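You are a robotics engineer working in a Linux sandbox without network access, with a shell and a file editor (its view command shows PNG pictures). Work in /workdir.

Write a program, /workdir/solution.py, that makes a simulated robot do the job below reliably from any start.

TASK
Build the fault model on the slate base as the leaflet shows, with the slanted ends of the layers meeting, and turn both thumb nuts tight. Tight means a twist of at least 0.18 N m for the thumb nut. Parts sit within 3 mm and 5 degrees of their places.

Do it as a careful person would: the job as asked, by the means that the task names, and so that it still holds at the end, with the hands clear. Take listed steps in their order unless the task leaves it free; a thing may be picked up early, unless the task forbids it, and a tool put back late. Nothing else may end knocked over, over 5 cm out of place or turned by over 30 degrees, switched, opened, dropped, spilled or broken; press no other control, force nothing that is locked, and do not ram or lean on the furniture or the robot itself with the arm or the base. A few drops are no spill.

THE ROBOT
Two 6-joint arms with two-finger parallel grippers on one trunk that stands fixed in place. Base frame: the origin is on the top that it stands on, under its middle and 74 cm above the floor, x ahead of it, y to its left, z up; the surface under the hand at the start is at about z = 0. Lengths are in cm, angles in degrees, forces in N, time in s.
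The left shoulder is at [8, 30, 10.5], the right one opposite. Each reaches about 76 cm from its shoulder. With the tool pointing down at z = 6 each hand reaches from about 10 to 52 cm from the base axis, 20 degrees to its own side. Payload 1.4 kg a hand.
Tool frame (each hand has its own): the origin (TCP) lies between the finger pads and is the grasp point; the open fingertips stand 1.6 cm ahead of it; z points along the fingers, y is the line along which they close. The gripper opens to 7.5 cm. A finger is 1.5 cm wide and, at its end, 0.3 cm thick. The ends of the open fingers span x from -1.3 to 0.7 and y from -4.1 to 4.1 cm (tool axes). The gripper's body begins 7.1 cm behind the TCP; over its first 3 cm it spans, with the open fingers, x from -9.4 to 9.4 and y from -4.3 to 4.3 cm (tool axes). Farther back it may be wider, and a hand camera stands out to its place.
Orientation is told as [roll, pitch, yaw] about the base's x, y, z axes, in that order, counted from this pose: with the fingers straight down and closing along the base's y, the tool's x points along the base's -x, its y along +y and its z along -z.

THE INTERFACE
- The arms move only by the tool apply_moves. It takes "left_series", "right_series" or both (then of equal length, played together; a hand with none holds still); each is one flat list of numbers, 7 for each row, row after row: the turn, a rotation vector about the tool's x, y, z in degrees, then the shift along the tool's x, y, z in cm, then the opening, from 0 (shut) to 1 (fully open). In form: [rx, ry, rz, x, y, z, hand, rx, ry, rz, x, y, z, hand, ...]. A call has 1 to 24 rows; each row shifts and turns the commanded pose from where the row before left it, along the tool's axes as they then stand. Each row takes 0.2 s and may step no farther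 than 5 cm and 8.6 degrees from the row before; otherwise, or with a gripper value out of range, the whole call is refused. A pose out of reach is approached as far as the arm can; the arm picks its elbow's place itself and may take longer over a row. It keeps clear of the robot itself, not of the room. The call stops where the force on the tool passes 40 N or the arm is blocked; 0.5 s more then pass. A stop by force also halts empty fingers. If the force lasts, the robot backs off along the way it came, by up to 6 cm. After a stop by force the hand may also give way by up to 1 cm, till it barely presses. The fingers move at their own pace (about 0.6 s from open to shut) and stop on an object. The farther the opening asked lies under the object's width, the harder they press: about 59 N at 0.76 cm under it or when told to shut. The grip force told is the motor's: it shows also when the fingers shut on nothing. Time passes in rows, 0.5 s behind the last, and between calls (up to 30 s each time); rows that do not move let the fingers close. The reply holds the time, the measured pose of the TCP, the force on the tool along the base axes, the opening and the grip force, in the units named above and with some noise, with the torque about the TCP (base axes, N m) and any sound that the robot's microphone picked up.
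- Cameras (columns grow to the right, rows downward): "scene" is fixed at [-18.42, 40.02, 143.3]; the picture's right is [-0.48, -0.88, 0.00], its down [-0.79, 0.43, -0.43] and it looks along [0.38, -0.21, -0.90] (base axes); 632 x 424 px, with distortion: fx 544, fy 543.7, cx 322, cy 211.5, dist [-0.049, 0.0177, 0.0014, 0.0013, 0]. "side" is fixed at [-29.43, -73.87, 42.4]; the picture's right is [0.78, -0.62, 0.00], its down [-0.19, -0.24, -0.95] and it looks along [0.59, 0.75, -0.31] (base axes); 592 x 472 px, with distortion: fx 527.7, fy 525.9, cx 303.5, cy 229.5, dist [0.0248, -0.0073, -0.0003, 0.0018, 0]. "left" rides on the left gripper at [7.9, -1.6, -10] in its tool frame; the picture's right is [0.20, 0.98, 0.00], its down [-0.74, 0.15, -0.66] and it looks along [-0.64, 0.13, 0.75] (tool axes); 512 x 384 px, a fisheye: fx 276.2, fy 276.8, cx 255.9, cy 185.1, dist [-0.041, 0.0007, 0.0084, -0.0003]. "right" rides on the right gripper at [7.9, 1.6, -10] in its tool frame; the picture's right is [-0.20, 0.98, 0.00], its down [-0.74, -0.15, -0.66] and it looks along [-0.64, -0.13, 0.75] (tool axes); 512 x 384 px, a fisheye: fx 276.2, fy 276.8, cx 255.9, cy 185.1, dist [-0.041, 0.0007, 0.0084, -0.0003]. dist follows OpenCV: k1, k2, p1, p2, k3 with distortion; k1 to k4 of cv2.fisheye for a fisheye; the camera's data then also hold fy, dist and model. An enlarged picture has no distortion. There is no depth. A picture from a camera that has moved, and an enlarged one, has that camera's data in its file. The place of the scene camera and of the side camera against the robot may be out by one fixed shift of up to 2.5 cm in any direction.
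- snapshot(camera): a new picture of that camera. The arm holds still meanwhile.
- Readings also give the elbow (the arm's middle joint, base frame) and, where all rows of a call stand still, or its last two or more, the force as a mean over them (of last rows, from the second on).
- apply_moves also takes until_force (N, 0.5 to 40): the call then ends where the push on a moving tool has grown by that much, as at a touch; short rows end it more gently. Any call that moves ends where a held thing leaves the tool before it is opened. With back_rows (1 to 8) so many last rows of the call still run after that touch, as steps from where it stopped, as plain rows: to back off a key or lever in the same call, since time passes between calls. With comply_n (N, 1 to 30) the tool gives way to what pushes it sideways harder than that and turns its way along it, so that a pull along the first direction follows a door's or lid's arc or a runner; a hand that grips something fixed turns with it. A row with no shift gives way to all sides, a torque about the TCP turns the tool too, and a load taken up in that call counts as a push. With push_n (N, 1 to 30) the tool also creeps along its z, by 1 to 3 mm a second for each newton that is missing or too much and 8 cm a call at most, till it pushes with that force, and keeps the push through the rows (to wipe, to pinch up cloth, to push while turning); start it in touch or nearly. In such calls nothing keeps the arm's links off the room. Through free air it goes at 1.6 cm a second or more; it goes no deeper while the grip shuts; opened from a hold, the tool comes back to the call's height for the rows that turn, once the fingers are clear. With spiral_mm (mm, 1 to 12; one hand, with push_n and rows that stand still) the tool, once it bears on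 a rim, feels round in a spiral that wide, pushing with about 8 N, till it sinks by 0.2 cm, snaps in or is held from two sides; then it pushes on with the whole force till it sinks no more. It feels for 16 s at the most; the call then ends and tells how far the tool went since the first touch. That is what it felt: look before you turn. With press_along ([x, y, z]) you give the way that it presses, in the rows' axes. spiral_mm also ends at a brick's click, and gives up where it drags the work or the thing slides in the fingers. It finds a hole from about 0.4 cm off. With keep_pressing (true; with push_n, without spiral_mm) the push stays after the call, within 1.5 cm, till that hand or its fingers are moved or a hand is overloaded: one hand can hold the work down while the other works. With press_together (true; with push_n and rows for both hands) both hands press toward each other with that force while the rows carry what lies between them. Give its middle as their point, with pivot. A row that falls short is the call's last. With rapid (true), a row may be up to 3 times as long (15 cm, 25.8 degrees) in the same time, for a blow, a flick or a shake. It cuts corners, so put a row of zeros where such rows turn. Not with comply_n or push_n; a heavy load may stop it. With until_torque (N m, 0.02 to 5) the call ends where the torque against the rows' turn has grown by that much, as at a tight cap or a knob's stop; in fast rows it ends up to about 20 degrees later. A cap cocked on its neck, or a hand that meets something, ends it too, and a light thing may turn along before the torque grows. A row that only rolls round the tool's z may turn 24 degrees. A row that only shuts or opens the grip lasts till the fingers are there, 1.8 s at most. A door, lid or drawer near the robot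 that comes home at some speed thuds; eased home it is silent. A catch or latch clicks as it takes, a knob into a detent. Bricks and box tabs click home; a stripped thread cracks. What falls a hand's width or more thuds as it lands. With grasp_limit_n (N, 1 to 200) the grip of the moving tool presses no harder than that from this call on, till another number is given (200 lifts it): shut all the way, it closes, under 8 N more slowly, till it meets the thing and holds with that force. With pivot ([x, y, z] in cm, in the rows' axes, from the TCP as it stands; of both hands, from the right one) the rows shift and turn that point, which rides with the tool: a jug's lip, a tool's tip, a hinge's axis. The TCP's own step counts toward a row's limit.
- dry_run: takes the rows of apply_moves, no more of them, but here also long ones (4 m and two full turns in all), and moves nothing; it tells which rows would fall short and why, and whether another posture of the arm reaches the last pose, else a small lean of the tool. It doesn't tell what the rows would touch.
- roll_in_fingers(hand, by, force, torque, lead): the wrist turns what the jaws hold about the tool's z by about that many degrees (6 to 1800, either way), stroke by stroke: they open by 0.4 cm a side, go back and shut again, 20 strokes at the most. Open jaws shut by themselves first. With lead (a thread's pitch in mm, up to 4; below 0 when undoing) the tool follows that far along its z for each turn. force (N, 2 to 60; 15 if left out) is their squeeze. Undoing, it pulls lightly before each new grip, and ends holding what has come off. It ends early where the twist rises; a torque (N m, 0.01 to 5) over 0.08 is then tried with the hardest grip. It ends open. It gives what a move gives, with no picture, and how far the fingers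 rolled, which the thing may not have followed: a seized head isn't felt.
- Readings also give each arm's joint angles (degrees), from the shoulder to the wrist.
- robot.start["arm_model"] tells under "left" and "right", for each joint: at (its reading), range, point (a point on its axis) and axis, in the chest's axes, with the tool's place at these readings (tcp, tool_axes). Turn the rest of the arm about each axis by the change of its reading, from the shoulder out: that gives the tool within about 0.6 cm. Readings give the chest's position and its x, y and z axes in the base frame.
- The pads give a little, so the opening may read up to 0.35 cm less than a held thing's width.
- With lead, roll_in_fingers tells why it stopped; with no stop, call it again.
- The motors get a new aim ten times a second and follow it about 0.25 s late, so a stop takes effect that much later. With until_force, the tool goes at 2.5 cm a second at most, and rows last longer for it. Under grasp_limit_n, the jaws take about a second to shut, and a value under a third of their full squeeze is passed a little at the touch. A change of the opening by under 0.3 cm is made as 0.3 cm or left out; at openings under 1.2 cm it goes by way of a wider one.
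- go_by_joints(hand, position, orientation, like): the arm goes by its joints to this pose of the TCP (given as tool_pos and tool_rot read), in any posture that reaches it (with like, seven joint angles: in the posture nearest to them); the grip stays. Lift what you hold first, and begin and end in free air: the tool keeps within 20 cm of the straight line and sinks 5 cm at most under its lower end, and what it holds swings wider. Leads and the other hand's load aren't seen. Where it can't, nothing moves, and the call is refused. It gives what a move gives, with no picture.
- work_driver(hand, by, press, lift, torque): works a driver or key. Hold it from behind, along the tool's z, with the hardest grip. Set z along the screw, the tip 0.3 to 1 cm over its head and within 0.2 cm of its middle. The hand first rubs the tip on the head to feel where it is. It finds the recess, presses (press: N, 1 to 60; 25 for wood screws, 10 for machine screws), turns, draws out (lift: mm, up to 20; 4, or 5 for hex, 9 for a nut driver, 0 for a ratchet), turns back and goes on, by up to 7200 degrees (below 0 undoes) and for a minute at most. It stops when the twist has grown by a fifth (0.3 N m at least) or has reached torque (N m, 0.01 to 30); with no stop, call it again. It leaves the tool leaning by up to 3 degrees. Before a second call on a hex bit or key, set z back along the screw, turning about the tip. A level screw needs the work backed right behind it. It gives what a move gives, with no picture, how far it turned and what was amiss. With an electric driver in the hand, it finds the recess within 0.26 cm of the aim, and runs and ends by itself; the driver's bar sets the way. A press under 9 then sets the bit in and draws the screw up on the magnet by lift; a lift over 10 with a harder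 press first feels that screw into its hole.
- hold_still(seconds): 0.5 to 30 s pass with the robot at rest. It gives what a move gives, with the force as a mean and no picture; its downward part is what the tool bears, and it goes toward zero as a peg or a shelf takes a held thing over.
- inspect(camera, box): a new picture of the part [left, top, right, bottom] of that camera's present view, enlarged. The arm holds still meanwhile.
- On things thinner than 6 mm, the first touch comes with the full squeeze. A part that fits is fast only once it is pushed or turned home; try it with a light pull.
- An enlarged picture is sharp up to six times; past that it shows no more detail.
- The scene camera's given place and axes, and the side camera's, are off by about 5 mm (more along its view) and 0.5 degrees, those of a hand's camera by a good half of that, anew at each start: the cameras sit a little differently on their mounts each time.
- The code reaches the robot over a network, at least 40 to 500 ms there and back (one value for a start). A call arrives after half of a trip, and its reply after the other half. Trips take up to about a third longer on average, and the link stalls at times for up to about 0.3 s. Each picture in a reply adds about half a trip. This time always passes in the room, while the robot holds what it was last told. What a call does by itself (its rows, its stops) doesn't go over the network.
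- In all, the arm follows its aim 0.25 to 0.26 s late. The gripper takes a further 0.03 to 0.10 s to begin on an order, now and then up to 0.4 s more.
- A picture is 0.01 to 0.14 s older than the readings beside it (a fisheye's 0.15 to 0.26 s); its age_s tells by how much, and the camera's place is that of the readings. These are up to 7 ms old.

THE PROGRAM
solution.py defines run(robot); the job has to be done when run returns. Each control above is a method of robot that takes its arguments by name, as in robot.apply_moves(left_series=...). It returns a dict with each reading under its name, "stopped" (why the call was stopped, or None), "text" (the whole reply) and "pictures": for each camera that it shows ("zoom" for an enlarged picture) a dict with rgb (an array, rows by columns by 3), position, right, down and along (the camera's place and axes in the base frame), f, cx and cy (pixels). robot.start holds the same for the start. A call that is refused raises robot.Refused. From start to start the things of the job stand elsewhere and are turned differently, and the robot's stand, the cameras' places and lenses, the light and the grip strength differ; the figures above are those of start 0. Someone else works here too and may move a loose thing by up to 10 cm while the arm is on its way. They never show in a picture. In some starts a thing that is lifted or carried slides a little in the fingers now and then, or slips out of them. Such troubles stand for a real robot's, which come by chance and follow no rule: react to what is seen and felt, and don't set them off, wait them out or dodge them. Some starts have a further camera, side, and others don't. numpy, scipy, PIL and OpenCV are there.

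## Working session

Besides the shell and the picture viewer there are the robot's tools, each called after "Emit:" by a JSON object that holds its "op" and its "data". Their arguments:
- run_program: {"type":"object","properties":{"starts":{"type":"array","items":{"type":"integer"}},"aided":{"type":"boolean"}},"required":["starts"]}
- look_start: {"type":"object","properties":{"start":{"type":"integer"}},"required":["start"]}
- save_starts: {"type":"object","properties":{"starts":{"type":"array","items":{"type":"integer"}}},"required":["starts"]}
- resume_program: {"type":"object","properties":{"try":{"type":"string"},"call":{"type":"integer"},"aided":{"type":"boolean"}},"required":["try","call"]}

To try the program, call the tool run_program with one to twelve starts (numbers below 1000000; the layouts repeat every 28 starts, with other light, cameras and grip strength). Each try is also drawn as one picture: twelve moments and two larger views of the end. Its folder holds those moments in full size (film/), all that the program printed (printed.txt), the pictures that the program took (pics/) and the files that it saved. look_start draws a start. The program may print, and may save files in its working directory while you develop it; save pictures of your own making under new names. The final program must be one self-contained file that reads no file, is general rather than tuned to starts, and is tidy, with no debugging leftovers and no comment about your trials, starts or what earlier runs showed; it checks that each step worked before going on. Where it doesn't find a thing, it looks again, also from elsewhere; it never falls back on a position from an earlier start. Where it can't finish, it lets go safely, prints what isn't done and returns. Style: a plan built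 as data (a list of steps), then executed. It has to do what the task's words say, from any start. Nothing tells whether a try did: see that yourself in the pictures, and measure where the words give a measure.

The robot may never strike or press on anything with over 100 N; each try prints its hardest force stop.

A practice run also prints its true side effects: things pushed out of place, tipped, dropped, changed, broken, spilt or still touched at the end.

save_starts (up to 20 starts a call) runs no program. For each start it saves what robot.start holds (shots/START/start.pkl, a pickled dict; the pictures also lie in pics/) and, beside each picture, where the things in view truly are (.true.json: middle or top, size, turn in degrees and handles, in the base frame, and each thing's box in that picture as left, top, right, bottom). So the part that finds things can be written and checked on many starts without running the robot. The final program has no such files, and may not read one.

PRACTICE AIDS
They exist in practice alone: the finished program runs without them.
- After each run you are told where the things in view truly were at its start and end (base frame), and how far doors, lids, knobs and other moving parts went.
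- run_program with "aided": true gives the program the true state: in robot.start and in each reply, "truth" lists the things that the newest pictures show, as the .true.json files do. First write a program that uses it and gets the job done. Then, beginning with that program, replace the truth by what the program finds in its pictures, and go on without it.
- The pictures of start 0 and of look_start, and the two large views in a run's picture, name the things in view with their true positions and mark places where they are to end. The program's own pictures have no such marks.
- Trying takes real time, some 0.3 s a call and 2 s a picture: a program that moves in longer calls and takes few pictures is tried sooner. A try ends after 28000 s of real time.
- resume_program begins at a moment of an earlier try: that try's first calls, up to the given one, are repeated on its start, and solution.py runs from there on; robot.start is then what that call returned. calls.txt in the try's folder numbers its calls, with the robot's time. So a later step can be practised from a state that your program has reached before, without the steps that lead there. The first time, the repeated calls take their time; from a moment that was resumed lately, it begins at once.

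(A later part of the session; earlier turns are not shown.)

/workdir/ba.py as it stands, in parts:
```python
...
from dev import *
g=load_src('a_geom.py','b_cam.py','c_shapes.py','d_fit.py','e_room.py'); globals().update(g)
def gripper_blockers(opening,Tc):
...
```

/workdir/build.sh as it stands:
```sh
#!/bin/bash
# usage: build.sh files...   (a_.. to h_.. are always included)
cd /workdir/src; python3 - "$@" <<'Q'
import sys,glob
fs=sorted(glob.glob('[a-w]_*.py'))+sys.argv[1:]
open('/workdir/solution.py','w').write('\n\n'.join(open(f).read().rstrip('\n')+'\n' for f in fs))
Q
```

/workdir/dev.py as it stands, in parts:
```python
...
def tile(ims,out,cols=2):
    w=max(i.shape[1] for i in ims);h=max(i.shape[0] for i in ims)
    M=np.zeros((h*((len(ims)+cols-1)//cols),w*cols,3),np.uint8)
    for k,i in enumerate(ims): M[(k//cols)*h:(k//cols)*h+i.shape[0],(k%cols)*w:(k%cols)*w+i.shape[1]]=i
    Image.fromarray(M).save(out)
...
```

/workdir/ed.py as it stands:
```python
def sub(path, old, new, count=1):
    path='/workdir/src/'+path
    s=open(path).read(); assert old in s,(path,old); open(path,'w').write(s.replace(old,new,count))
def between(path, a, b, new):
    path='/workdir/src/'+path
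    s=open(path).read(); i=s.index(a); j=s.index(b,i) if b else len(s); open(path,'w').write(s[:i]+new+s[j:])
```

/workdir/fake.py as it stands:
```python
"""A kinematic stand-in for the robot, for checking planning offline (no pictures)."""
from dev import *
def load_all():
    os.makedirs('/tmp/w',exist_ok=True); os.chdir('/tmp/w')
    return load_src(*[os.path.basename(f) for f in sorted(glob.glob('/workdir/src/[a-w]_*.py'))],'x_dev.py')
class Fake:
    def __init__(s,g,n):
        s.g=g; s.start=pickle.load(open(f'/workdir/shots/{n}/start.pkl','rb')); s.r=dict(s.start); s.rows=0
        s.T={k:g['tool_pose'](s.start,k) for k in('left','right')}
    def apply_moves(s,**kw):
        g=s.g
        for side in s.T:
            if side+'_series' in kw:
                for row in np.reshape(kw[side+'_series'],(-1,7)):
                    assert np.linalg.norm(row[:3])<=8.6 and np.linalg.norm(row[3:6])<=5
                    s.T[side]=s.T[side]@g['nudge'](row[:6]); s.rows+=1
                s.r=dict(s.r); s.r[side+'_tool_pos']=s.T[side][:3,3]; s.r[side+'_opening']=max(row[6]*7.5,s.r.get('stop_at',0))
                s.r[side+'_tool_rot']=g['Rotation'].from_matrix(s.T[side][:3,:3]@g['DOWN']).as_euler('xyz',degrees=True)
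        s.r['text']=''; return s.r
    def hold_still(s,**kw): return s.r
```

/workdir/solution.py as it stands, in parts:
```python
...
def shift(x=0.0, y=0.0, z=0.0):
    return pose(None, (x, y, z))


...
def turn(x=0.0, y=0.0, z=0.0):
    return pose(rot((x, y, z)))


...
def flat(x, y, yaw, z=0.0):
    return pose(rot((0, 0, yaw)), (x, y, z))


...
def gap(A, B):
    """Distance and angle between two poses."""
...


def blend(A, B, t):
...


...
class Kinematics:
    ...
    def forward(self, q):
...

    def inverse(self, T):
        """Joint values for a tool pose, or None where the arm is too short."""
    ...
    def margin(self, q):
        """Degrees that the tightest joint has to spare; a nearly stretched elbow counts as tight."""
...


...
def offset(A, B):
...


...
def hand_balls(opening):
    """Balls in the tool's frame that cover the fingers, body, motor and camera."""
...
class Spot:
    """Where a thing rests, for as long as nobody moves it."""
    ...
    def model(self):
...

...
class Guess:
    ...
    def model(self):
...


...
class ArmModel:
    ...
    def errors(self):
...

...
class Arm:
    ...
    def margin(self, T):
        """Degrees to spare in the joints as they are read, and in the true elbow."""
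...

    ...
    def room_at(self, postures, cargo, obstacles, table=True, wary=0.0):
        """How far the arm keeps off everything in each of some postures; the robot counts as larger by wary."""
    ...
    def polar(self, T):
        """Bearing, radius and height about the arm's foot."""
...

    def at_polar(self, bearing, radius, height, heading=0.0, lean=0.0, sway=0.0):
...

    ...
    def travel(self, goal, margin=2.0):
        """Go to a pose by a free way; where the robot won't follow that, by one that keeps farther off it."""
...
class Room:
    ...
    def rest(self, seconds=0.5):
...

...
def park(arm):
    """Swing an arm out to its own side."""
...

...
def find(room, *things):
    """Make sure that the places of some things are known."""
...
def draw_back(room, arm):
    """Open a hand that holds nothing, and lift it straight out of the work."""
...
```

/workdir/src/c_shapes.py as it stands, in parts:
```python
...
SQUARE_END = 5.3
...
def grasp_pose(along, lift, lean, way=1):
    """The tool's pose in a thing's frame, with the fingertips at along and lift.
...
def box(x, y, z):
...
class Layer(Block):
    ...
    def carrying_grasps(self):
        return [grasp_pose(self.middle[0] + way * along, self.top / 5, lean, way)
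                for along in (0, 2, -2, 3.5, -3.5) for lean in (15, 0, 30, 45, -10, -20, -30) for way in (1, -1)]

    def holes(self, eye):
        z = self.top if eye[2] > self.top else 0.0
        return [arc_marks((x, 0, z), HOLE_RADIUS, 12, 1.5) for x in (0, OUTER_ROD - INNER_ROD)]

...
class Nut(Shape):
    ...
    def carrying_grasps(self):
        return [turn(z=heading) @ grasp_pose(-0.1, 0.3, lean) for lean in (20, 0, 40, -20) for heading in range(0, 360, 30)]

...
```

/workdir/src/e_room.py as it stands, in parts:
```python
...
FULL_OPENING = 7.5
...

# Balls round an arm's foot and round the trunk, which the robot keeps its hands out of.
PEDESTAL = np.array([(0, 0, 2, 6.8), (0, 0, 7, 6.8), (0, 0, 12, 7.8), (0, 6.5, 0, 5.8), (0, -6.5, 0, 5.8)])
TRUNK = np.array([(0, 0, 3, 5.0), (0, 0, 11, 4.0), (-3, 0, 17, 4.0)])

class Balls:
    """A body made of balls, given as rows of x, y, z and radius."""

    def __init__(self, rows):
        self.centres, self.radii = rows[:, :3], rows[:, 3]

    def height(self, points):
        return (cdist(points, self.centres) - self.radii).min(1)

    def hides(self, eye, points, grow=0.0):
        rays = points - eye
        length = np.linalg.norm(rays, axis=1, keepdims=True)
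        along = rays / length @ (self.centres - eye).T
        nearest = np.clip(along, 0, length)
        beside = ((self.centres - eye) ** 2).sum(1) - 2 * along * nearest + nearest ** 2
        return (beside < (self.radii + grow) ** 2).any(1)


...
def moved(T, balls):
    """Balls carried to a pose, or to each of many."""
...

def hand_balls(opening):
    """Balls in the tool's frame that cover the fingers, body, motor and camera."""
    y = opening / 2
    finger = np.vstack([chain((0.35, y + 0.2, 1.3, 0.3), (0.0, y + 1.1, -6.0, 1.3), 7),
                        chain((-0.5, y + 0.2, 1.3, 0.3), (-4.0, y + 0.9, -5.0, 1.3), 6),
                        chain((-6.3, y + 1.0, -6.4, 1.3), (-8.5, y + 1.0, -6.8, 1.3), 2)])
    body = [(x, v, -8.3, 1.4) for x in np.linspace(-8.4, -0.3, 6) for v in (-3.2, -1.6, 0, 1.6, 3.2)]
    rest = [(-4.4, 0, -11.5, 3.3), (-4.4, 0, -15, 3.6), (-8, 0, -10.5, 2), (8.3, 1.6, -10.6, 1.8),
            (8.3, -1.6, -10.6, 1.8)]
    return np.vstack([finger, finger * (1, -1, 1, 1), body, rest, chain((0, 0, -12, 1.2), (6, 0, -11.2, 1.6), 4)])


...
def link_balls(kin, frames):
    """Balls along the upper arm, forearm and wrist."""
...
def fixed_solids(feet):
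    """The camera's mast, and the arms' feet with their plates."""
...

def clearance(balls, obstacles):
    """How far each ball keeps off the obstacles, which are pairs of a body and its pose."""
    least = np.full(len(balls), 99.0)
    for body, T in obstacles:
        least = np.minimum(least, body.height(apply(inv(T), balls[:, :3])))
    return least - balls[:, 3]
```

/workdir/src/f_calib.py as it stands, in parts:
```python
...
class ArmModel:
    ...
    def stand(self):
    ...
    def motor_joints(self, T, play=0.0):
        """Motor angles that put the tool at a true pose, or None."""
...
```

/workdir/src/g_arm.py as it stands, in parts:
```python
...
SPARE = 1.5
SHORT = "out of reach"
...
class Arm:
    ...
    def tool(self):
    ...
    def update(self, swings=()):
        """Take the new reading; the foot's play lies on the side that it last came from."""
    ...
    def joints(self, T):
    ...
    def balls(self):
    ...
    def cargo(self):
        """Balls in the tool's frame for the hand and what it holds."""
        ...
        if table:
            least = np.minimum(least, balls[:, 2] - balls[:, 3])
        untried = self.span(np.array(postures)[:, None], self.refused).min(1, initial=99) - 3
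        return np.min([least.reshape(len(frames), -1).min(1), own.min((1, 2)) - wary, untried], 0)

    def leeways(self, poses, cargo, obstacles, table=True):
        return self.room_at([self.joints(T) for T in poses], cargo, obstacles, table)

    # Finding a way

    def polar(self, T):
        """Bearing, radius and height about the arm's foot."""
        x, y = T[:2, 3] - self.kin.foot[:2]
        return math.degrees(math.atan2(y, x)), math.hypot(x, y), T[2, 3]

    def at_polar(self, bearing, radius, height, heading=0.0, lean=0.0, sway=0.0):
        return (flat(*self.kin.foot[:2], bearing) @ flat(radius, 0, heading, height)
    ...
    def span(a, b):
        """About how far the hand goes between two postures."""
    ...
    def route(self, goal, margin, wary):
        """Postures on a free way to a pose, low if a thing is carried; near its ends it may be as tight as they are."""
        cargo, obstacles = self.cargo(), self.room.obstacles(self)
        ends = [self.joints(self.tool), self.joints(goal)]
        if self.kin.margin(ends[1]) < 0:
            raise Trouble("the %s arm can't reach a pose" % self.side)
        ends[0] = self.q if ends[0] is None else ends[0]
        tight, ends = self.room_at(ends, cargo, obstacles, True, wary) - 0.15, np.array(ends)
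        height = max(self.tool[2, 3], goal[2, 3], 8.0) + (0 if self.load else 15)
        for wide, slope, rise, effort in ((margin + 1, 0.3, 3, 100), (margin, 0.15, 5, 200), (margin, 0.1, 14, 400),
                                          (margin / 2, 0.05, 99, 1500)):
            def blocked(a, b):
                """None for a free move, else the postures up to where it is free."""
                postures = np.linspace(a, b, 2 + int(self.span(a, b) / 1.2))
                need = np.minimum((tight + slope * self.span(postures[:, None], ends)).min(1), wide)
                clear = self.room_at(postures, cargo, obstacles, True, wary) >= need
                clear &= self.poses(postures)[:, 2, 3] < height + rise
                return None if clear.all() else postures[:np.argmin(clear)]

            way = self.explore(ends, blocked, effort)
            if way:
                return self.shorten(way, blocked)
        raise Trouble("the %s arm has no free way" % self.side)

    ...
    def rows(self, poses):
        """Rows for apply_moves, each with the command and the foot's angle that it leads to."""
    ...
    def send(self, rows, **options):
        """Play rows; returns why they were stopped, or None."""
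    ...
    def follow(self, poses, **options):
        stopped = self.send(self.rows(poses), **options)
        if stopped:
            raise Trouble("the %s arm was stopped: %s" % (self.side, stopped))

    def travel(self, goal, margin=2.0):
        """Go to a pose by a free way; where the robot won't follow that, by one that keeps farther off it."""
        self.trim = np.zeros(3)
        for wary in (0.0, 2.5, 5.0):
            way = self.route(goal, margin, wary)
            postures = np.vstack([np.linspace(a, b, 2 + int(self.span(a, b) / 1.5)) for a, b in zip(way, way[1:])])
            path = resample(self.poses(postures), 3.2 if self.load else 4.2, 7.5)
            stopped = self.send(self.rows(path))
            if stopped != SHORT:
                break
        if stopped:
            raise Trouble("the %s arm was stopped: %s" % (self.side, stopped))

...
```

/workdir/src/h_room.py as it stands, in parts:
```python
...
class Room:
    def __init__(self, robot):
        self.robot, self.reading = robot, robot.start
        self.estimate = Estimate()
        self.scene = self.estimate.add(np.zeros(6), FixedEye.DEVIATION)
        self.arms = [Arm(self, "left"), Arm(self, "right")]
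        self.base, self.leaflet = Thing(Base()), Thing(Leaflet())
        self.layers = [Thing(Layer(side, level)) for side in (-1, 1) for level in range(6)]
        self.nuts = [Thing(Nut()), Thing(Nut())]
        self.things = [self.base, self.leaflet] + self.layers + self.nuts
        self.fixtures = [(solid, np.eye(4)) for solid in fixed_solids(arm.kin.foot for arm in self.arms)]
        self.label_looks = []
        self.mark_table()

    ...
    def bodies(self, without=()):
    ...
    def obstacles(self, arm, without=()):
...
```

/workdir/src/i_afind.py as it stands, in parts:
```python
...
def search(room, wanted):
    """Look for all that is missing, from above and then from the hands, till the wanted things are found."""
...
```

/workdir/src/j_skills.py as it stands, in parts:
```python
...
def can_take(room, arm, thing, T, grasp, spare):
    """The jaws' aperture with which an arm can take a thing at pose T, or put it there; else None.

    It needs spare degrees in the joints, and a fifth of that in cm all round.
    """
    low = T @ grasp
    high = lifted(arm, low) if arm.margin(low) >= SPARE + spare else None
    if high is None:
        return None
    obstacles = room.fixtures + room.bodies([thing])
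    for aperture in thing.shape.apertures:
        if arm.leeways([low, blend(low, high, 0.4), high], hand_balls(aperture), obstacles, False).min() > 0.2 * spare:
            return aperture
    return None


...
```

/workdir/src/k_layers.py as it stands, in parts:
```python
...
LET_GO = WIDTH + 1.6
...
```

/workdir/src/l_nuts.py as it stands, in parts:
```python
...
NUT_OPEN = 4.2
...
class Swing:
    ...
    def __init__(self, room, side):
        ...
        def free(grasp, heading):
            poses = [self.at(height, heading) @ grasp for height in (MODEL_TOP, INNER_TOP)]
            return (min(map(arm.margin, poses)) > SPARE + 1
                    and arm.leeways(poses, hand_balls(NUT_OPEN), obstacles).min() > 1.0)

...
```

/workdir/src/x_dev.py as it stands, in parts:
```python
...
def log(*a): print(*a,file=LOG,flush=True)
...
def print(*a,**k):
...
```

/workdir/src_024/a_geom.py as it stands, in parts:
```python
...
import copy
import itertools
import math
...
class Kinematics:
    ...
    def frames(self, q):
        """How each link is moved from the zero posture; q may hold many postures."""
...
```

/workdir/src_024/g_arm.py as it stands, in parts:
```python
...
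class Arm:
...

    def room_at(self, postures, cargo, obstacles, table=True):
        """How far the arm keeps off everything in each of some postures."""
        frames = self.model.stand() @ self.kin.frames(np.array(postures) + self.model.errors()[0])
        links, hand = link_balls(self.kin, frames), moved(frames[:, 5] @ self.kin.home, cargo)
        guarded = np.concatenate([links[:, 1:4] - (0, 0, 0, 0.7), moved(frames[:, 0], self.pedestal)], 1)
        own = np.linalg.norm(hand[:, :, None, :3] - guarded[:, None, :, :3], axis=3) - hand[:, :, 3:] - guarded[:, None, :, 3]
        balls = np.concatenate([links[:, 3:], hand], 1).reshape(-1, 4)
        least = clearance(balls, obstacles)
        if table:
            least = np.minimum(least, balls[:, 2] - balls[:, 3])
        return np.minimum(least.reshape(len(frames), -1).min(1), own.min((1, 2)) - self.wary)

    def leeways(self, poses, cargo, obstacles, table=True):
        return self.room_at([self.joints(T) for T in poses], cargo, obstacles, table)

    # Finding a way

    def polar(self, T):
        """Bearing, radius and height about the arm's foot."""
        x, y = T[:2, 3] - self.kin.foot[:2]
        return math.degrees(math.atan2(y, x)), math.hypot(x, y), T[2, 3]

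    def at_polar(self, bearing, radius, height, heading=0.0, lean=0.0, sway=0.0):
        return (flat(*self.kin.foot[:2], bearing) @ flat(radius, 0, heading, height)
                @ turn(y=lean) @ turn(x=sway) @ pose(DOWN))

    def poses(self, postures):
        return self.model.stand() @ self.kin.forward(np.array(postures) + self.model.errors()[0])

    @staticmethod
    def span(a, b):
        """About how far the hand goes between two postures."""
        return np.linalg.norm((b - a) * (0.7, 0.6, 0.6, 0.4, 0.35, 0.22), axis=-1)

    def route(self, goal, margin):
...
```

```bash
cd /workdir && cat > src/x_exp12.py <<'Q'
import re
def run(robot):
    room=Room(robot); [draw_back(room,a) for a in room.arms]
    room.base.spot=Spot(room.estimate,flat(34.1,-6.2,-96),1,1); room.leaflet.spot=Spot(room.estimate,flat(60.9,-9,-96),1,1)
    for a in room.arms: park(a)
    out=[]; rng=np.random.default_rng(5)
    for arm in room.arms:
        other=room.other(arm)
        arm.travel(arm.at_polar(-40*arm.outward,36,24,0,-30)); room.rest()
        t0=time.time()
        for target,count in (('own',600),('other',300),('trunk',150)):
          n=0
          c={'own':arm.kin.foot,'other':other.kin.foot,'trunk':np.zeros(3)}[target]
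          def room_(T):
              q=arm.kin.inverse(T)
              return -9 if arm.kin.margin(q)<2 else arm.room_at([q-arm.model.errors()[0]],hand_balls(7.5),room.fixtures,False)[0]
          while n<count:
            a,r=rng.uniform(-2,2),rng.uniform(5,24); p=shift(c[0]+r*np.cos(a),c[1]+r*np.sin(a),1.5+12*rng.uniform()**2)
            b,r,z=arm.polar(p)
            B=arm.at_polar(b,r,z,rng.uniform(-115,115),0,rng.uniform(-6,6))@turn(y=-rng.uniform(-45,65))
            if not -5<room_(B)<0: continue
            A=shift(*rng.normal(0,4,3))@B
            if room_(A)<3.5 or A[2,3]<1.5 or gap(A,B)[0]>11: continue
            qs=np.linspace(arm.kin.inverse(arm.command),arm.kin.inverse(A),9)[1:]
            if arm.room_at(qs,hand_balls(7.5),room.fixtures,False).min()<3: continue
            poses=list(arm.kin.forward(qs))+[blend(A,B,t) for t in np.linspace(0,1,17)[1:]]
            if min(arm.kin.margin(arm.kin.inverse(T)) for T in poses)<1: continue
            for op in ((1.0,0.2) if n<25 else (1.0,)):
                last=arm.command; rows=[]
                for T in poses: rows+=[*map(float,offset(last,T)),op]; last=T
                try: text=robot.dry_run(**{arm.side+'_series':rows})['text']
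                except Exception as e: log(e); continue
                if op==1: out.append((arm.side,poses,text,target,other.q))
                if n<25: log(target,op,text[text.find('(row'):][:90])
            n+=1
        log(time.time()-t0)
        park(arm)
    pickle.dump(out,open('guard.pkl','wb'))
Q
./build.sh x_dev.py x_exp12.py && python3 -m py_compile solution.py && cat > /tmp/t.py <<'Q'
import sys,time; sys.path.insert(0,'/workdir')
from fake import *
g=load_all(); exec(open('/workdir/src/x_exp12.py').read().replace('600','30').replace('300','30').replace('150','30'),g)
f=Fake(g,26); f.dry_run=lambda **k:{'text':'x'}
t=time.time(); g['run'](f); print(time.time()-t)
Q
python3 /tmp/t.py
```

```text
16.099507570266724
```

Emit:
{"op": "run_program", "data": {"starts": [26], "aided": true}}

```text
start 26: the program ran to its end; ended at 325 s after 2260 calls; force stops 0; side effects: none; picture: runs/028_start26/film.png
truly, at the start (base frame, cm): slate base middle [34.1, -6.2, 6.7], turned -96.0 degrees; pink layer middle [46.2, -3.9, 1.2], turned 70.0 degrees; red layer middle [15.2, -31.3, 0.8], turned -100.0 degrees; black layer middle [31.6, 43.1, 0.7], turned 45.0 degrees; blue layer middle [23.6, -26.7, 0.8], turned -96.0 degrees; cream layer middle [24.4, 30.8, 1.0], turned -63.0 degrees; green layer middle [46.8, -49.2, 0.7], turned -108.0 degrees; red layer middle [33.2, -33.3, 0.8], turned -78.0 degrees; black layer middle [51.9, 30.7, 0.7], turned -84.0 degrees; blue layer middle [14.0, -48.0, 0.8], turned -64.0 degrees; cream layer middle [17.1, 11.2, 1.0], turned -111.0 degrees; yellow layer middle [42.5, -28.8, 1.2], turned 78.0 degrees; green layer middle [52.2, 19.0, 0.7], turned -4.0 degrees; thumb nut middle [20.0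, -0.5, 0.7], turned 9.0 degrees; thumb nut middle [12.2, -19.5, 0.7], turned -87.0 degrees; leaflet middle [60.9, -9.0, 13.3], turned -96.0 degrees
truly, at the end (base frame, cm): slate base middle [34.1, -6.2, 6.7], turned -96.0 degrees; pink layer middle [46.2, -3.9, 1.2], turned 70.0 degrees; red layer middle [15.2, -31.3, 0.8], turned -100.0 degrees; black layer middle [31.6, 43.1, 0.7], turned 45.0 degrees; blue layer middle [23.6, -26.7, 0.8], turned -96.0 degrees; cream layer middle [24.4, 30.8, 1.0], turned -63.0 degrees; green layer middle [46.8, -49.2, 0.7], turned -108.0 degrees; red layer middle [33.2, -33.3, 0.8], turned -78.0 degrees; black layer middle [51.9, 30.7, 0.7], turned -84.0 degrees; blue layer middle [14.0, -48.0, 0.8], turned -64.0 degrees; cream layer middle [17.1, 11.2, 1.0], turned -111.0 degrees; yellow layer middle [42.5, -28.8, 1.2], turned 78.0 degrees; green layer middle [52.2, 19.0, 0.7], turned -4.0 degrees; thumb nut middle [20.0, -0.5, 0.7], turned 9.0 degrees; thumb nut middle [12.2, -19.5, 0.7], turned -87.0 degrees; plaster spine middle [41.0, 73.2, 3.0], turned -96.0 degrees
```

```bash
cd /workdir && grep -E "^(own|other|trunk)" runs/028_start26/log.txt | sed "s/the arm would meet //; s/ and .*//" | paste - - | head -14 | cut -c1-150
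cat > t_guard3.py <<'Q'
import sys,time,re,collections; sys.path.insert(0,'/workdir')
from fake import *
g=load_all(); globals().update(g); from builtins import print
from scipy.optimize import least_squares
room=Room(Fake(g,0)); B=[];F=[]; C=collections.Counter()
for f in ('022_start28','027_start26','028_start26'):
  for e in pickle.load(open('/workdir/runs/%s/guard.pkl'%f,'rb')):
    side,poses,text=e[:3]
    m=re.search(r'\(row (\d+): ([^;]*); short by ([\d.]+) cm and ([\d.]+)',text)
    C[(e[3] if len(e)>3 else '',m and m.group(2)[-10:],m and int(m.group(1))>8)]+=1
    if not m: F.append((side,poses[-1])); continue
    k=int(m.group(1))-1
    if k<9 or 'body' not in m.group(2) or float(m.group(4))>1: continue
    d=poses[k][:3,3]-poses[k-1][:3,3]
    if np.linalg.norm(d)<1e-3: continue
    B.append((side,shift(*-d/np.linalg.norm(d)*float(m.group(3)))@poses[k],np.linalg.norm(d),float(m.group(3))))
print(C); print(len(B),len(F)); print(np.array([b[2:] for b in B[-20:]]).T)
pickle.dump((B,F),open('/workdir/guard3.pkl','wb'))
Q
python3 t_guard3.py
```

```text
own 1.0 (row 23: the robot's body; short by 0.4 cm	own 0.2 (row 23: the robot's body; short by 0.4 cm
own 1.0 h	own 0.2 h
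own 1.0 (row 21: the robot's body; short by 0.4 cm	own 0.2 (row 21: the robot's body; short by 0.4 cm
own 1.0 h	own 0.2 h
own 1.0 h	own 0.2 h
own 1.0 h	own 0.2 h
own 1.0 (row 24: the robot's body; short by 0.8 cm	own 0.2 (row 24: the robot's body; short by 0.8 cm
own 1.0 (row 22: the robot's body; short by 0.5 cm	own 0.2 (row 22: the robot's body; short by 0.5 cm
own 1.0 h	own 0.2 h
own 1.0 h	own 0.2 h
own 1.0 h	own 0.2 h
own 1.0 h	own 0.2 h
own 1.0 (row 23: the robot's body; short by 0.6 cm	own 0.2 (row 23: the robot's body; short by 0.6 cm
own 1.0 (row 20: the robot's body; short by 0.3 cm	own 0.2 (row 20: the robot's body; short by 0.3 cm
Counter({('own', None, None): 668, ('own', "bot's body", True): 532, ('', None, None): 458, ('other', None, None): 417, ('', "bot's body", True): 343, ('other', "bot's body", True): 170, ('trunk', None, None): 163, ('trunk', "bot's body", True): 137, ('other', ' other arm', True): 13, ('', ' other arm', True): 4})
1180 1706
[[0.48 0.42 0.44 0.34 0.57 0.63 0.55 0.54 0.5  0.47 0.55 0.68 0.55 0.45 0.53 0.41 0.57 0.56 0.4  0.58]
 [0.3  0.6  0.6  0.6  0.6  0.8  0.5  0.5  0.8  0.6  0.7  0.7  0.7  0.5  0.6  0.5  0.5  0.5  0.4  0.5 ]]
```

```bash
cd /workdir && cat > t_guard4.py <<'Q'
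import sys,time,re,collections; sys.path.insert(0,'/workdir')
from fake import *
g=load_all(); globals().update(g); from builtins import print
from scipy.optimize import least_squares
room=Room(Fake(g,0)); B,F=pickle.load(open('/workdir/guard3.pkl','rb'))
H=hand_balls(7.5)
def prep(D):
    out=[];kind=[]
    for e in D:
        arm=room.arms[e[0]=='right']; q=arm.kin.inverse(e[1]); balls=np.vstack([moved(e[1],H),link_balls(arm.kin,arm.kin.frames(q))[5:]])
        cs=[arm.kin.foot,room.other(arm).kin.foot,np.zeros(3)]
        d=[clearance(balls,[(Balls(b),np.eye(4))]).min() for b in (arm.pedestal,room.other(arm).pedestal,TRUNK)]
        k=int(np.argmin(d)); balls[:,:2]-=cs[k][:2]; out.append(balls); kind.append((k,min(d)))
    return np.array(out),np.array(kind)
Bb,Bk=prep(B); Fb,Fk=prep(F)
for k in range(3): print(k,np.percentile(Bk[Bk[:,0]==k,1],[0,5,25,50,75,95,100]))
def sd_box(p,c,h):
    d=np.abs(p-c)-h; return np.linalg.norm(np.maximum(d,0),axis=-1)+np.minimum(d.max(-1),0)
def model(x,b,each=False):
    p=b[...,:3]
    ds=[sd_box(p,np.array([x[0],0,0]),np.abs(x[1:4]))-x[4], sd_box(p,np.array([x[5],0,x[6]]),np.abs(x[7:10]))-x[10], sd_box(p,np.array([x[11],0,x[12]]),np.abs(x[13:16]))-x[16]]
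    r=b[...,3]+np.r_[x[17:]][G]
    d=np.array(ds)-r
    return d if each else d.min((0,2))
G=np.r_[np.tile([0,0,1,1,1,2,2, 3,3,4,4,5,5,6,6],2),[7]*30,8,9,10,11,11,12,12,12,12,[13]*5,14]
for free in (0,1):
  for sel in ([0],[1],[0,1]):
    b=Bb[np.isin(Bk[:,0],sel)]; f=Fb[np.isin(Fk[:,0],sel)]
    x0=np.r_[0,3.6,10,2,2, 0,4,1,1,3,5, 2,10,1,2,1,6, np.zeros(15)]
    r=least_squares(lambda x:np.r_[model(x,b),np.minimum(model(x,f),0),(x-x0)*np.r_[[0.05]*17,[0.3 if free else 99]*15]],x0,loss='soft_l1',f_scale=0.3,max_nfev=40)
    print(sel,r.x[:5],r.x[5:11],r.x[11:17],r.x[17:] if free else '','\n  ',np.percentile(model(r.x,b),[0,1,5,25,50,75,95,99,100]),np.percentile(model(r.x,f),[0,1,5]))
Q
timeout 550 python3 t_guard4.py
```

```text
0 [-4.31 -2.39 -1.43 -0.82 -0.01  1.09  1.96]
1 [-2.74 -1.41 -0.13  0.55  1.19  1.77  2.41]
2 [-4.98 -1.85 -1.25 -0.43  0.34  0.76  1.8 ]
[0] [0.32 2.3  9.76 5.43 0.83] [ 0.36  9.84  0.55  0.5  -0.    5.82] [-6.1  16.2  -6.59  7.47  2.63 -2.71]  
   [-2.8  -1.49 -0.61 -0.14  0.11  0.36  0.86  1.47  2.22] [-3.71 -2.47 -0.97]
[1] [-1.18  2.42  8.19  4.18  3.06] [-0.4   3.76  0.6  -0.    2.76  5.14] [-0.37 11.21 -0.5   0.91  3.26  3.07]  
   [-1.54 -1.06 -0.54 -0.12  0.06  0.27  0.62  0.91  0.97] [-1.43 -0.65 -0.29]
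[0, 1] [0.38 1.37 8.71 4.69 2.19] [0.44 9.83 0.29 0.23 0.   6.05] [-3.02 14.76 -3.15 11.28  5.3  -4.26]  
   [-3.03 -1.53 -0.65 -0.1   0.11  0.36  0.76  1.24  2.12] [-3.73 -2.36 -0.95]
[0] [0.22 1.99 9.4  5.17 1.44] [-0.01  5.68  0.02 -0.    4.64  6.59] [-6.32 15.44 -7.2   7.15  2.66 -2.4 ] [-0.24 -0.12  0.2  -0.16 -0.09 -4.63  0.78  0.38 -0.    0.   -0.   -0.49 -0.19 -0.26 -0.96] 
   [-2.27 -1.42 -0.59 -0.12  0.1   0.36  0.91  1.36  2.25] [-3.12 -2.12 -0.85]
[1] [-1.29  2.31  8.08  4.13  3.19] [-0.03  2.69  0.97 -0.92  1.69  4.27] [-0.79 11.75 -0.13  1.21  2.04  3.11] [-0.46  0.11  0.27  0.1  -0.21  0.58 -0.   -0.03  0.   -0.    0.   -0.33  0.    0.    0.  ] 
   [-1.23 -0.82 -0.46 -0.11  0.05  0.23  0.6   0.8   0.98] [-1.24 -0.57 -0.17]
[0, 1] [0.21 1.77 9.03 4.93 1.73] [-0.3   5.92  0.56 -0.    4.92  6.32] [-3.86 15.78 -2.15  9.7   4.84 -4.46] [-0.13  0.18 -2.08  0.07  0.11 -2.92  0.49  1.45 -0.    0.    0.   -3.28  1.86 -1.59 -0.6 ] 
   [-2.3  -1.57 -0.81 -0.16  0.17  0.54  1.04  1.5   1.99] [-3.49 -2.04 -0.91]
```

```bash
cd /workdir && grep -n "leeways\|room_at\|pedestal\|PEDESTAL\|TRUNK\|\.refused" src/[a-w]_*.py src/x_dev.py; sed -n 28,36p src/j_skills.py
```

```text
src/e_room.py:7:PEDESTAL = np.array([(0, 0, 2, 6.8), (0, 0, 7, 6.8), (0, 0, 12, 7.8), (0, 6.5, 0, 5.8), (0, -6.5, 0, 5.8)])
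src/e_room.py:8:TRUNK = np.array([(0, 0, 3, 5.0), (0, 0, 11, 4.0), (-3, 0, 17, 4.0)])
src/g_arm.py:39:        self.pedestal = PEDESTAL + (*self.kin.foot[:2], 0, 0)
src/g_arm.py:40:        self.refused = np.zeros((0, 6))
src/g_arm.py:101:    def room_at(self, postures, cargo, obstacles, table=True, wary=0.0):
src/g_arm.py:108:        guarded = np.vstack([self.pedestal, self.room.other(self).pedestal + (0, 0, 0, 1), TRUNK])
src/g_arm.py:112:        untried = self.span(np.array(postures)[:, None], self.refused).min(1, initial=99) - 3
src/g_arm.py:115:    def leeways(self, poses, cargo, obstacles, table=True):
src/g_arm.py:116:        return self.room_at([self.joints(T) for T in poses], cargo, obstacles, table)
src/g_arm.py:144:        tight, ends = self.room_at(ends, cargo, obstacles, True, wary) - 0.15, np.array(ends)
src/g_arm.py:152:                clear = self.room_at(postures, cargo, obstacles, True, wary) >= need
src/g_arm.py:236:                self.refused = np.vstack([self.refused, self.q])
src/i_afind.py:142:                and arm.leeways([T], hand_balls(FULL_OPENING), obstacles)[0] > 5):
src/i_afind.py:185:        if arm.leeways([T], arm.cargo(), room.obstacles(arm))[0] > 3:
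src/j_skills.py:24:        if arm.leeways([low, blend(low, high, 0.4), high], hand_balls(aperture), obstacles, False).min() > 0.2 * spare:
src/j_skills.py:155:                    and arm.leeways(path, hand_balls(aperture), others, False).min() > 0.5):
src/k_layers.py:19:        if T is not None and arm.leeways([T], hand_balls(LET_GO), obstacles).min() > 0.25:
src/l_nuts.py:22:                    and arm.leeways(poses, hand_balls(NUT_OPEN), obstacles).min() > 1.0)
src/x_dev.py:60:        a.pedestal=PEDESTAL+(*a.kin.foot[:2],0,0)
src/x_dev.py:61:        if not hasattr(a,'refused'): a.refused=np.zeros((0,6))

def approach(room, arm, thing, above, aperture):
    """Go to a pose above a thing and make sure of its place."""
    park(room.other(arm))
    arm.aperture = aperture
    arm.travel(above)
    view = room.snapshot(arm)
    if not room.refind(view, thing):
        Survey(room, view).run()
```

```bash
cd /workdir && python3 - <<'Q'
from ed import *
between('e_room.py','# Balls round an arm','\nclass Balls','')
sub('e_room.py','def clearance(','''def guarded_bodies(feet):
    """About the space round its trunk and feet that the robot keeps its hands out of."""
    balls = [(0, 0, 3, 4.8), (0, 0, 11, 3.8), (-3, 0, 17, 3.8)] + [(x + 0.4, y, 9.8, 6.2) for x, y, _ in feet]
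    return [Balls(np.array(balls))] + [box((x - 3.4, x + 4), (y - 11, y + 11), (-9, 6.7)) for x, y, _ in feet]


def clearance(''')
sub('h_room.py','''        self.fixtures = [(solid, np.eye(4)) for solid in fixed_solids(arm.kin.foot for arm in self.arms)]
''','''        feet = [arm.kin.foot for arm in self.arms]
        self.fixtures = [(solid, np.eye(4)) for solid in fixed_solids(feet)]
        self.guarded = [(body, np.eye(4)) for body in guarded_bodies(feet)]
''')
sub('g_arm.py','        self.pedestal = PEDESTAL + (*self.kin.foot[:2], 0, 0)\n','')
between('g_arm.py','    def room_at(','    # Finding a way','''    def room_at(self, postures, cargo, obstacles, table=True):
        """How far the arm and a cargo keep off everything, in each of some postures."""
        frames = self.model.stand() @ self.kin.frames(np.array(postures) + self.model.errors()[0])
        links, hand = link_balls(self.kin, frames), moved(frames[:, 5] @ self.kin.home, cargo)
        upper = links[:, None, 1:4] - (0, 0, 0, 0.7)
        own = np.linalg.norm(hand[:, :, None, :3] - upper[..., :3], axis=3) - hand[:, :, 3:] - upper[..., 3]
        balls = np.concatenate([links[:, 3:], hand], 1).reshape(-1, 4)
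        least = np.minimum(clearance(balls, obstacles), balls[:, 2] - balls[:, 3] if table else 99)
        return np.minimum(least.reshape(len(frames), -1).min(1), own.min((1, 2)))

    def guard_at(self, postures):
        """How far some postures keep off the robot's guarded space, and off those that it has refused."""
        frames = self.kin.frames(np.array(postures))
        hand = moved(frames[:, 5] @ self.kin.home, hand_balls(FULL_OPENING))
        balls = np.concatenate([link_balls(self.kin, frames)[:, 5:], hand], 1)
        outside = clearance(balls.reshape(-1, 4), self.room.guarded).reshape(len(frames), -1).min(1)
        return outside, self.span(np.array(postures)[:, None], self.refused).min(1, initial=99) - 3

    def leeway(self, poses, cargo, obstacles, table=True):
        return self.room_at([self.joints(T) for T in poses], cargo, obstacles, table).min()

    def allows(self, poses, ask=False):
        """Whether the robot, which keeps clear of itself, goes to some poses; it may be asked about doubtful ones."""
        outside, untried = self.guard_at([self.joints(T) for T in poses])
        if untried.min() < 0 or outside.min() < (-2.5 if ask else 2):
            return False
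        for T in itertools.compress(poses, outside < 2):
            way = [self.command, *self.kin.forward(np.linspace(self.q, self.model.motor_joints(T), 12))]
            series = [float(value) for A, B in zip(way, way[1:]) for value in (*offset(A, B), 1)]
            if "no clear posture" in self.room.robot.dry_run(**{self.side + "_series": series})["text"]:
                return False
        return True

''')
between('g_arm.py','        tight, ends = self.room_at(','            way = self.explore','''        ends = np.array(ends)

        def spaces(postures):
            outside, untried = self.guard_at(postures)
            return np.c_[self.room_at(postures, cargo, obstacles), outside - wary, untried]

        tight, height = spaces(ends) - 0.15, max(self.tool[2, 3], goal[2, 3], 8.0) + (0 if self.load else 15)
        for wide, slope, rise, effort in ((margin + 1, 0.3, 3, 100), (margin, 0.15, 5, 200), (margin, 0.1, 14, 400),
                                          (margin / 2, 0.05, 99, 1500)):
            def blocked(a, b):
                """None for a free move, else the postures up to where it is free."""
                postures = np.linspace(a, b, 2 + int(self.span(a, b) / 1.2))
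                need = np.minimum((tight + slope * self.span(postures[:, None], ends)[..., None]).min(1), wide)
                clear = (spaces(postures) >= need).all(1) & (self.poses(postures)[:, 2, 3] < height + rise)
                return None if clear.all() else postures[:np.argmin(clear)]

''')
sub('g_arm.py','''        ends[0] = self.q if ends[0] is None else ends[0]
        ends = np.array(ends)
''','''        ends = np.array([self.q if ends[0] is None else ends[0], ends[1]])
''')
sub('g_arm.py','for wary in (0.0, 2.5, 5.0):','for wary in (0.5, 2.5, 5.0):')
sub('g_arm.py','''        stopped = self.send(self.rows(poses), **options)
        if stopped:
''','''        stopped = self.send(self.rows(poses), **options)
        if stopped and (stopped != SHORT or gap(self.tool, poses[-1])[0] > 0.7):
''')
sub('i_afind.py','''                and arm.leeways([T], hand_balls(FULL_OPENING), obstacles)[0] > 5):''','''                and arm.leeway([T], hand_balls(FULL_OPENING), obstacles + room.guarded) > 5):''')
sub('i_afind.py','arm.leeways([T], arm.cargo(), room.obstacles(arm))[0] > 3','arm.leeway([T], arm.cargo(), room.obstacles(arm)) > 3')
sub('k_layers.py','arm.leeways([T], hand_balls(LET_GO), obstacles).min()','arm.leeway([T], hand_balls(LET_GO), obstacles)')
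sub('l_nuts.py','''            return (min(map(arm.margin, poses)) > SPARE + 1
                    and arm.leeways(poses, hand_balls(NUT_OPEN), obstacles).min() > 1.0)''','''            return min(map(arm.margin, poses)) > SPARE + 1 and arm.leeway(poses, hand_balls(NUT_OPEN), obstacles) > 1.0''')
sub('j_skills.py','''    obstacles = room.fixtures + room.bodies([thing])
    for aperture in thing.shape.apertures:
        if arm.leeways([low, blend(low, high, 0.4), high], hand_balls(aperture), obstacles, False).min() > 0.2 * spare:
            return aperture
''','''    poses, obstacles = [low, blend(low, high, 0.4), high], room.fixtures + room.bodies([thing])
    for aperture in thing.shape.apertures:
        if arm.leeway(poses, hand_balls(aperture), obstacles, False) > 0.2 * spare:
            return aperture if arm.allows(poses, spare < 3) else None
''')
sub('j_skills.py','and arm.leeways(path, hand_balls(aperture), others, False).min() > 0.5):','and arm.leeway(path, hand_balls(aperture), others, False) > 0.5 and arm.allows(path, True)):')
between('c_shapes.py','''        return [grasp_pose(self.middle[0] + way * along''','''
    def holes''','''        reach = (SQUARE_END - self.telling) / 2 - 1.3
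        return [grasp_pose((SQUARE_END + self.telling) / 2 + way * share * reach, self.top / 5, lean, way)
                for share in (0, 0.5, -0.5, 1, -1) for lean in (15, 0, 30, 45, -10, -20, -30) for way in (1, -1)]
''')
between('x_dev.py','    for a in room.arms:\n        a.pedestal','        if not hasattr',"    room.guarded=[(b,np.eye(4)) for b in guarded_bodies([a.kin.foot for a in room.arms])]\n    for a in room.arms:\n")
s=open('fake.py').read()
s+='''    def dry_run(s,**kw):
        g=s.g; s.dry=getattr(s,'dry',0)+1
        (k,v),=kw.items(); T=s.T[k[:-7]]
        for row in np.reshape(v,(-1,7)): T=T@g['nudge'](row[:6])
        d=g['clearance'](g['moved'](T,g['hand_balls'](7.5)),[(b,np.eye(4)) for b in g['guarded_bodies']([(6,30,0),(6,-30,0)])]).min()
        return {'text':'no clear posture' if d<0 else 'ok'}
'''
open('fake.py','w').write(s)
Q
sed -i 's/^def hand_balls/@functools.lru_cache\ndef hand_balls/' src/e_room.py; sed -i 's/^import itertools/import functools\nimport itertools/' src/a_geom.py; head -12 src/e_room.py
(timeout 500 python3 t_fail.py > /tmp/tf.txt 2>&1 &) ; timeout 560 python3 plan_test.py 26 25 5; cat /tmp/tf.txt
```

```text
# ---------------------------------------------------------------- the robot's shape

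FULL_OPENING = 7.5
CAMERA = np.array([7.9, 1.6, -10.0])


class Balls:
    """A body made of balls, given as rows of x, y, z and radius."""

    def __init__(self, rows):
        self.centres, self.radii = rows[:, :3], rows[:, 3]

26 22 48.4 2127 []
25 21 71.1 2106 []
5 24 40.6 2297 []
024_start92 [20.1  30.22  1.  ] -161.87144176020078
  bring right cream layer left final 2.0 8.0 [20.1  30.22  1.  ] -162 -> [20.91 26.78] -112
ok 2 8.53838038444519
024_start94 [ 20.21 -32.24   0.8 ] 45.86584094757014
  bring right red layer right final 4.0 8.0 [ 20.21 -32.24   0.8 ] 46 -> [ 33.37 -41.17] -114
ok 2 5.638412952423096
024_start90 [47.41 20.44  0.65] -89.66424233009639
  bring right green layer left final 4.0 8.0 [47.41 20.44  0.65] -90 -> [21.01 13.9 ] -90
ok 2 8.22355055809021
```

```bash
cd /workdir && sed -i 's/for lean in (20, 0, 40, -20) for heading/for lean in (20, 0, 40, -15, -30) for heading/' src/c_shapes.py && ./build.sh x_dev.py && python3 -m py_compile solution.py && python3 -m pyflakes solution.py 2>&1 | head; timeout 300 python3 plan_test.py 12; rm -rf src_029; cp -r src src_029
```

```text
python3.13: No module named pyflakes
12 20 36.8 1987 []
```

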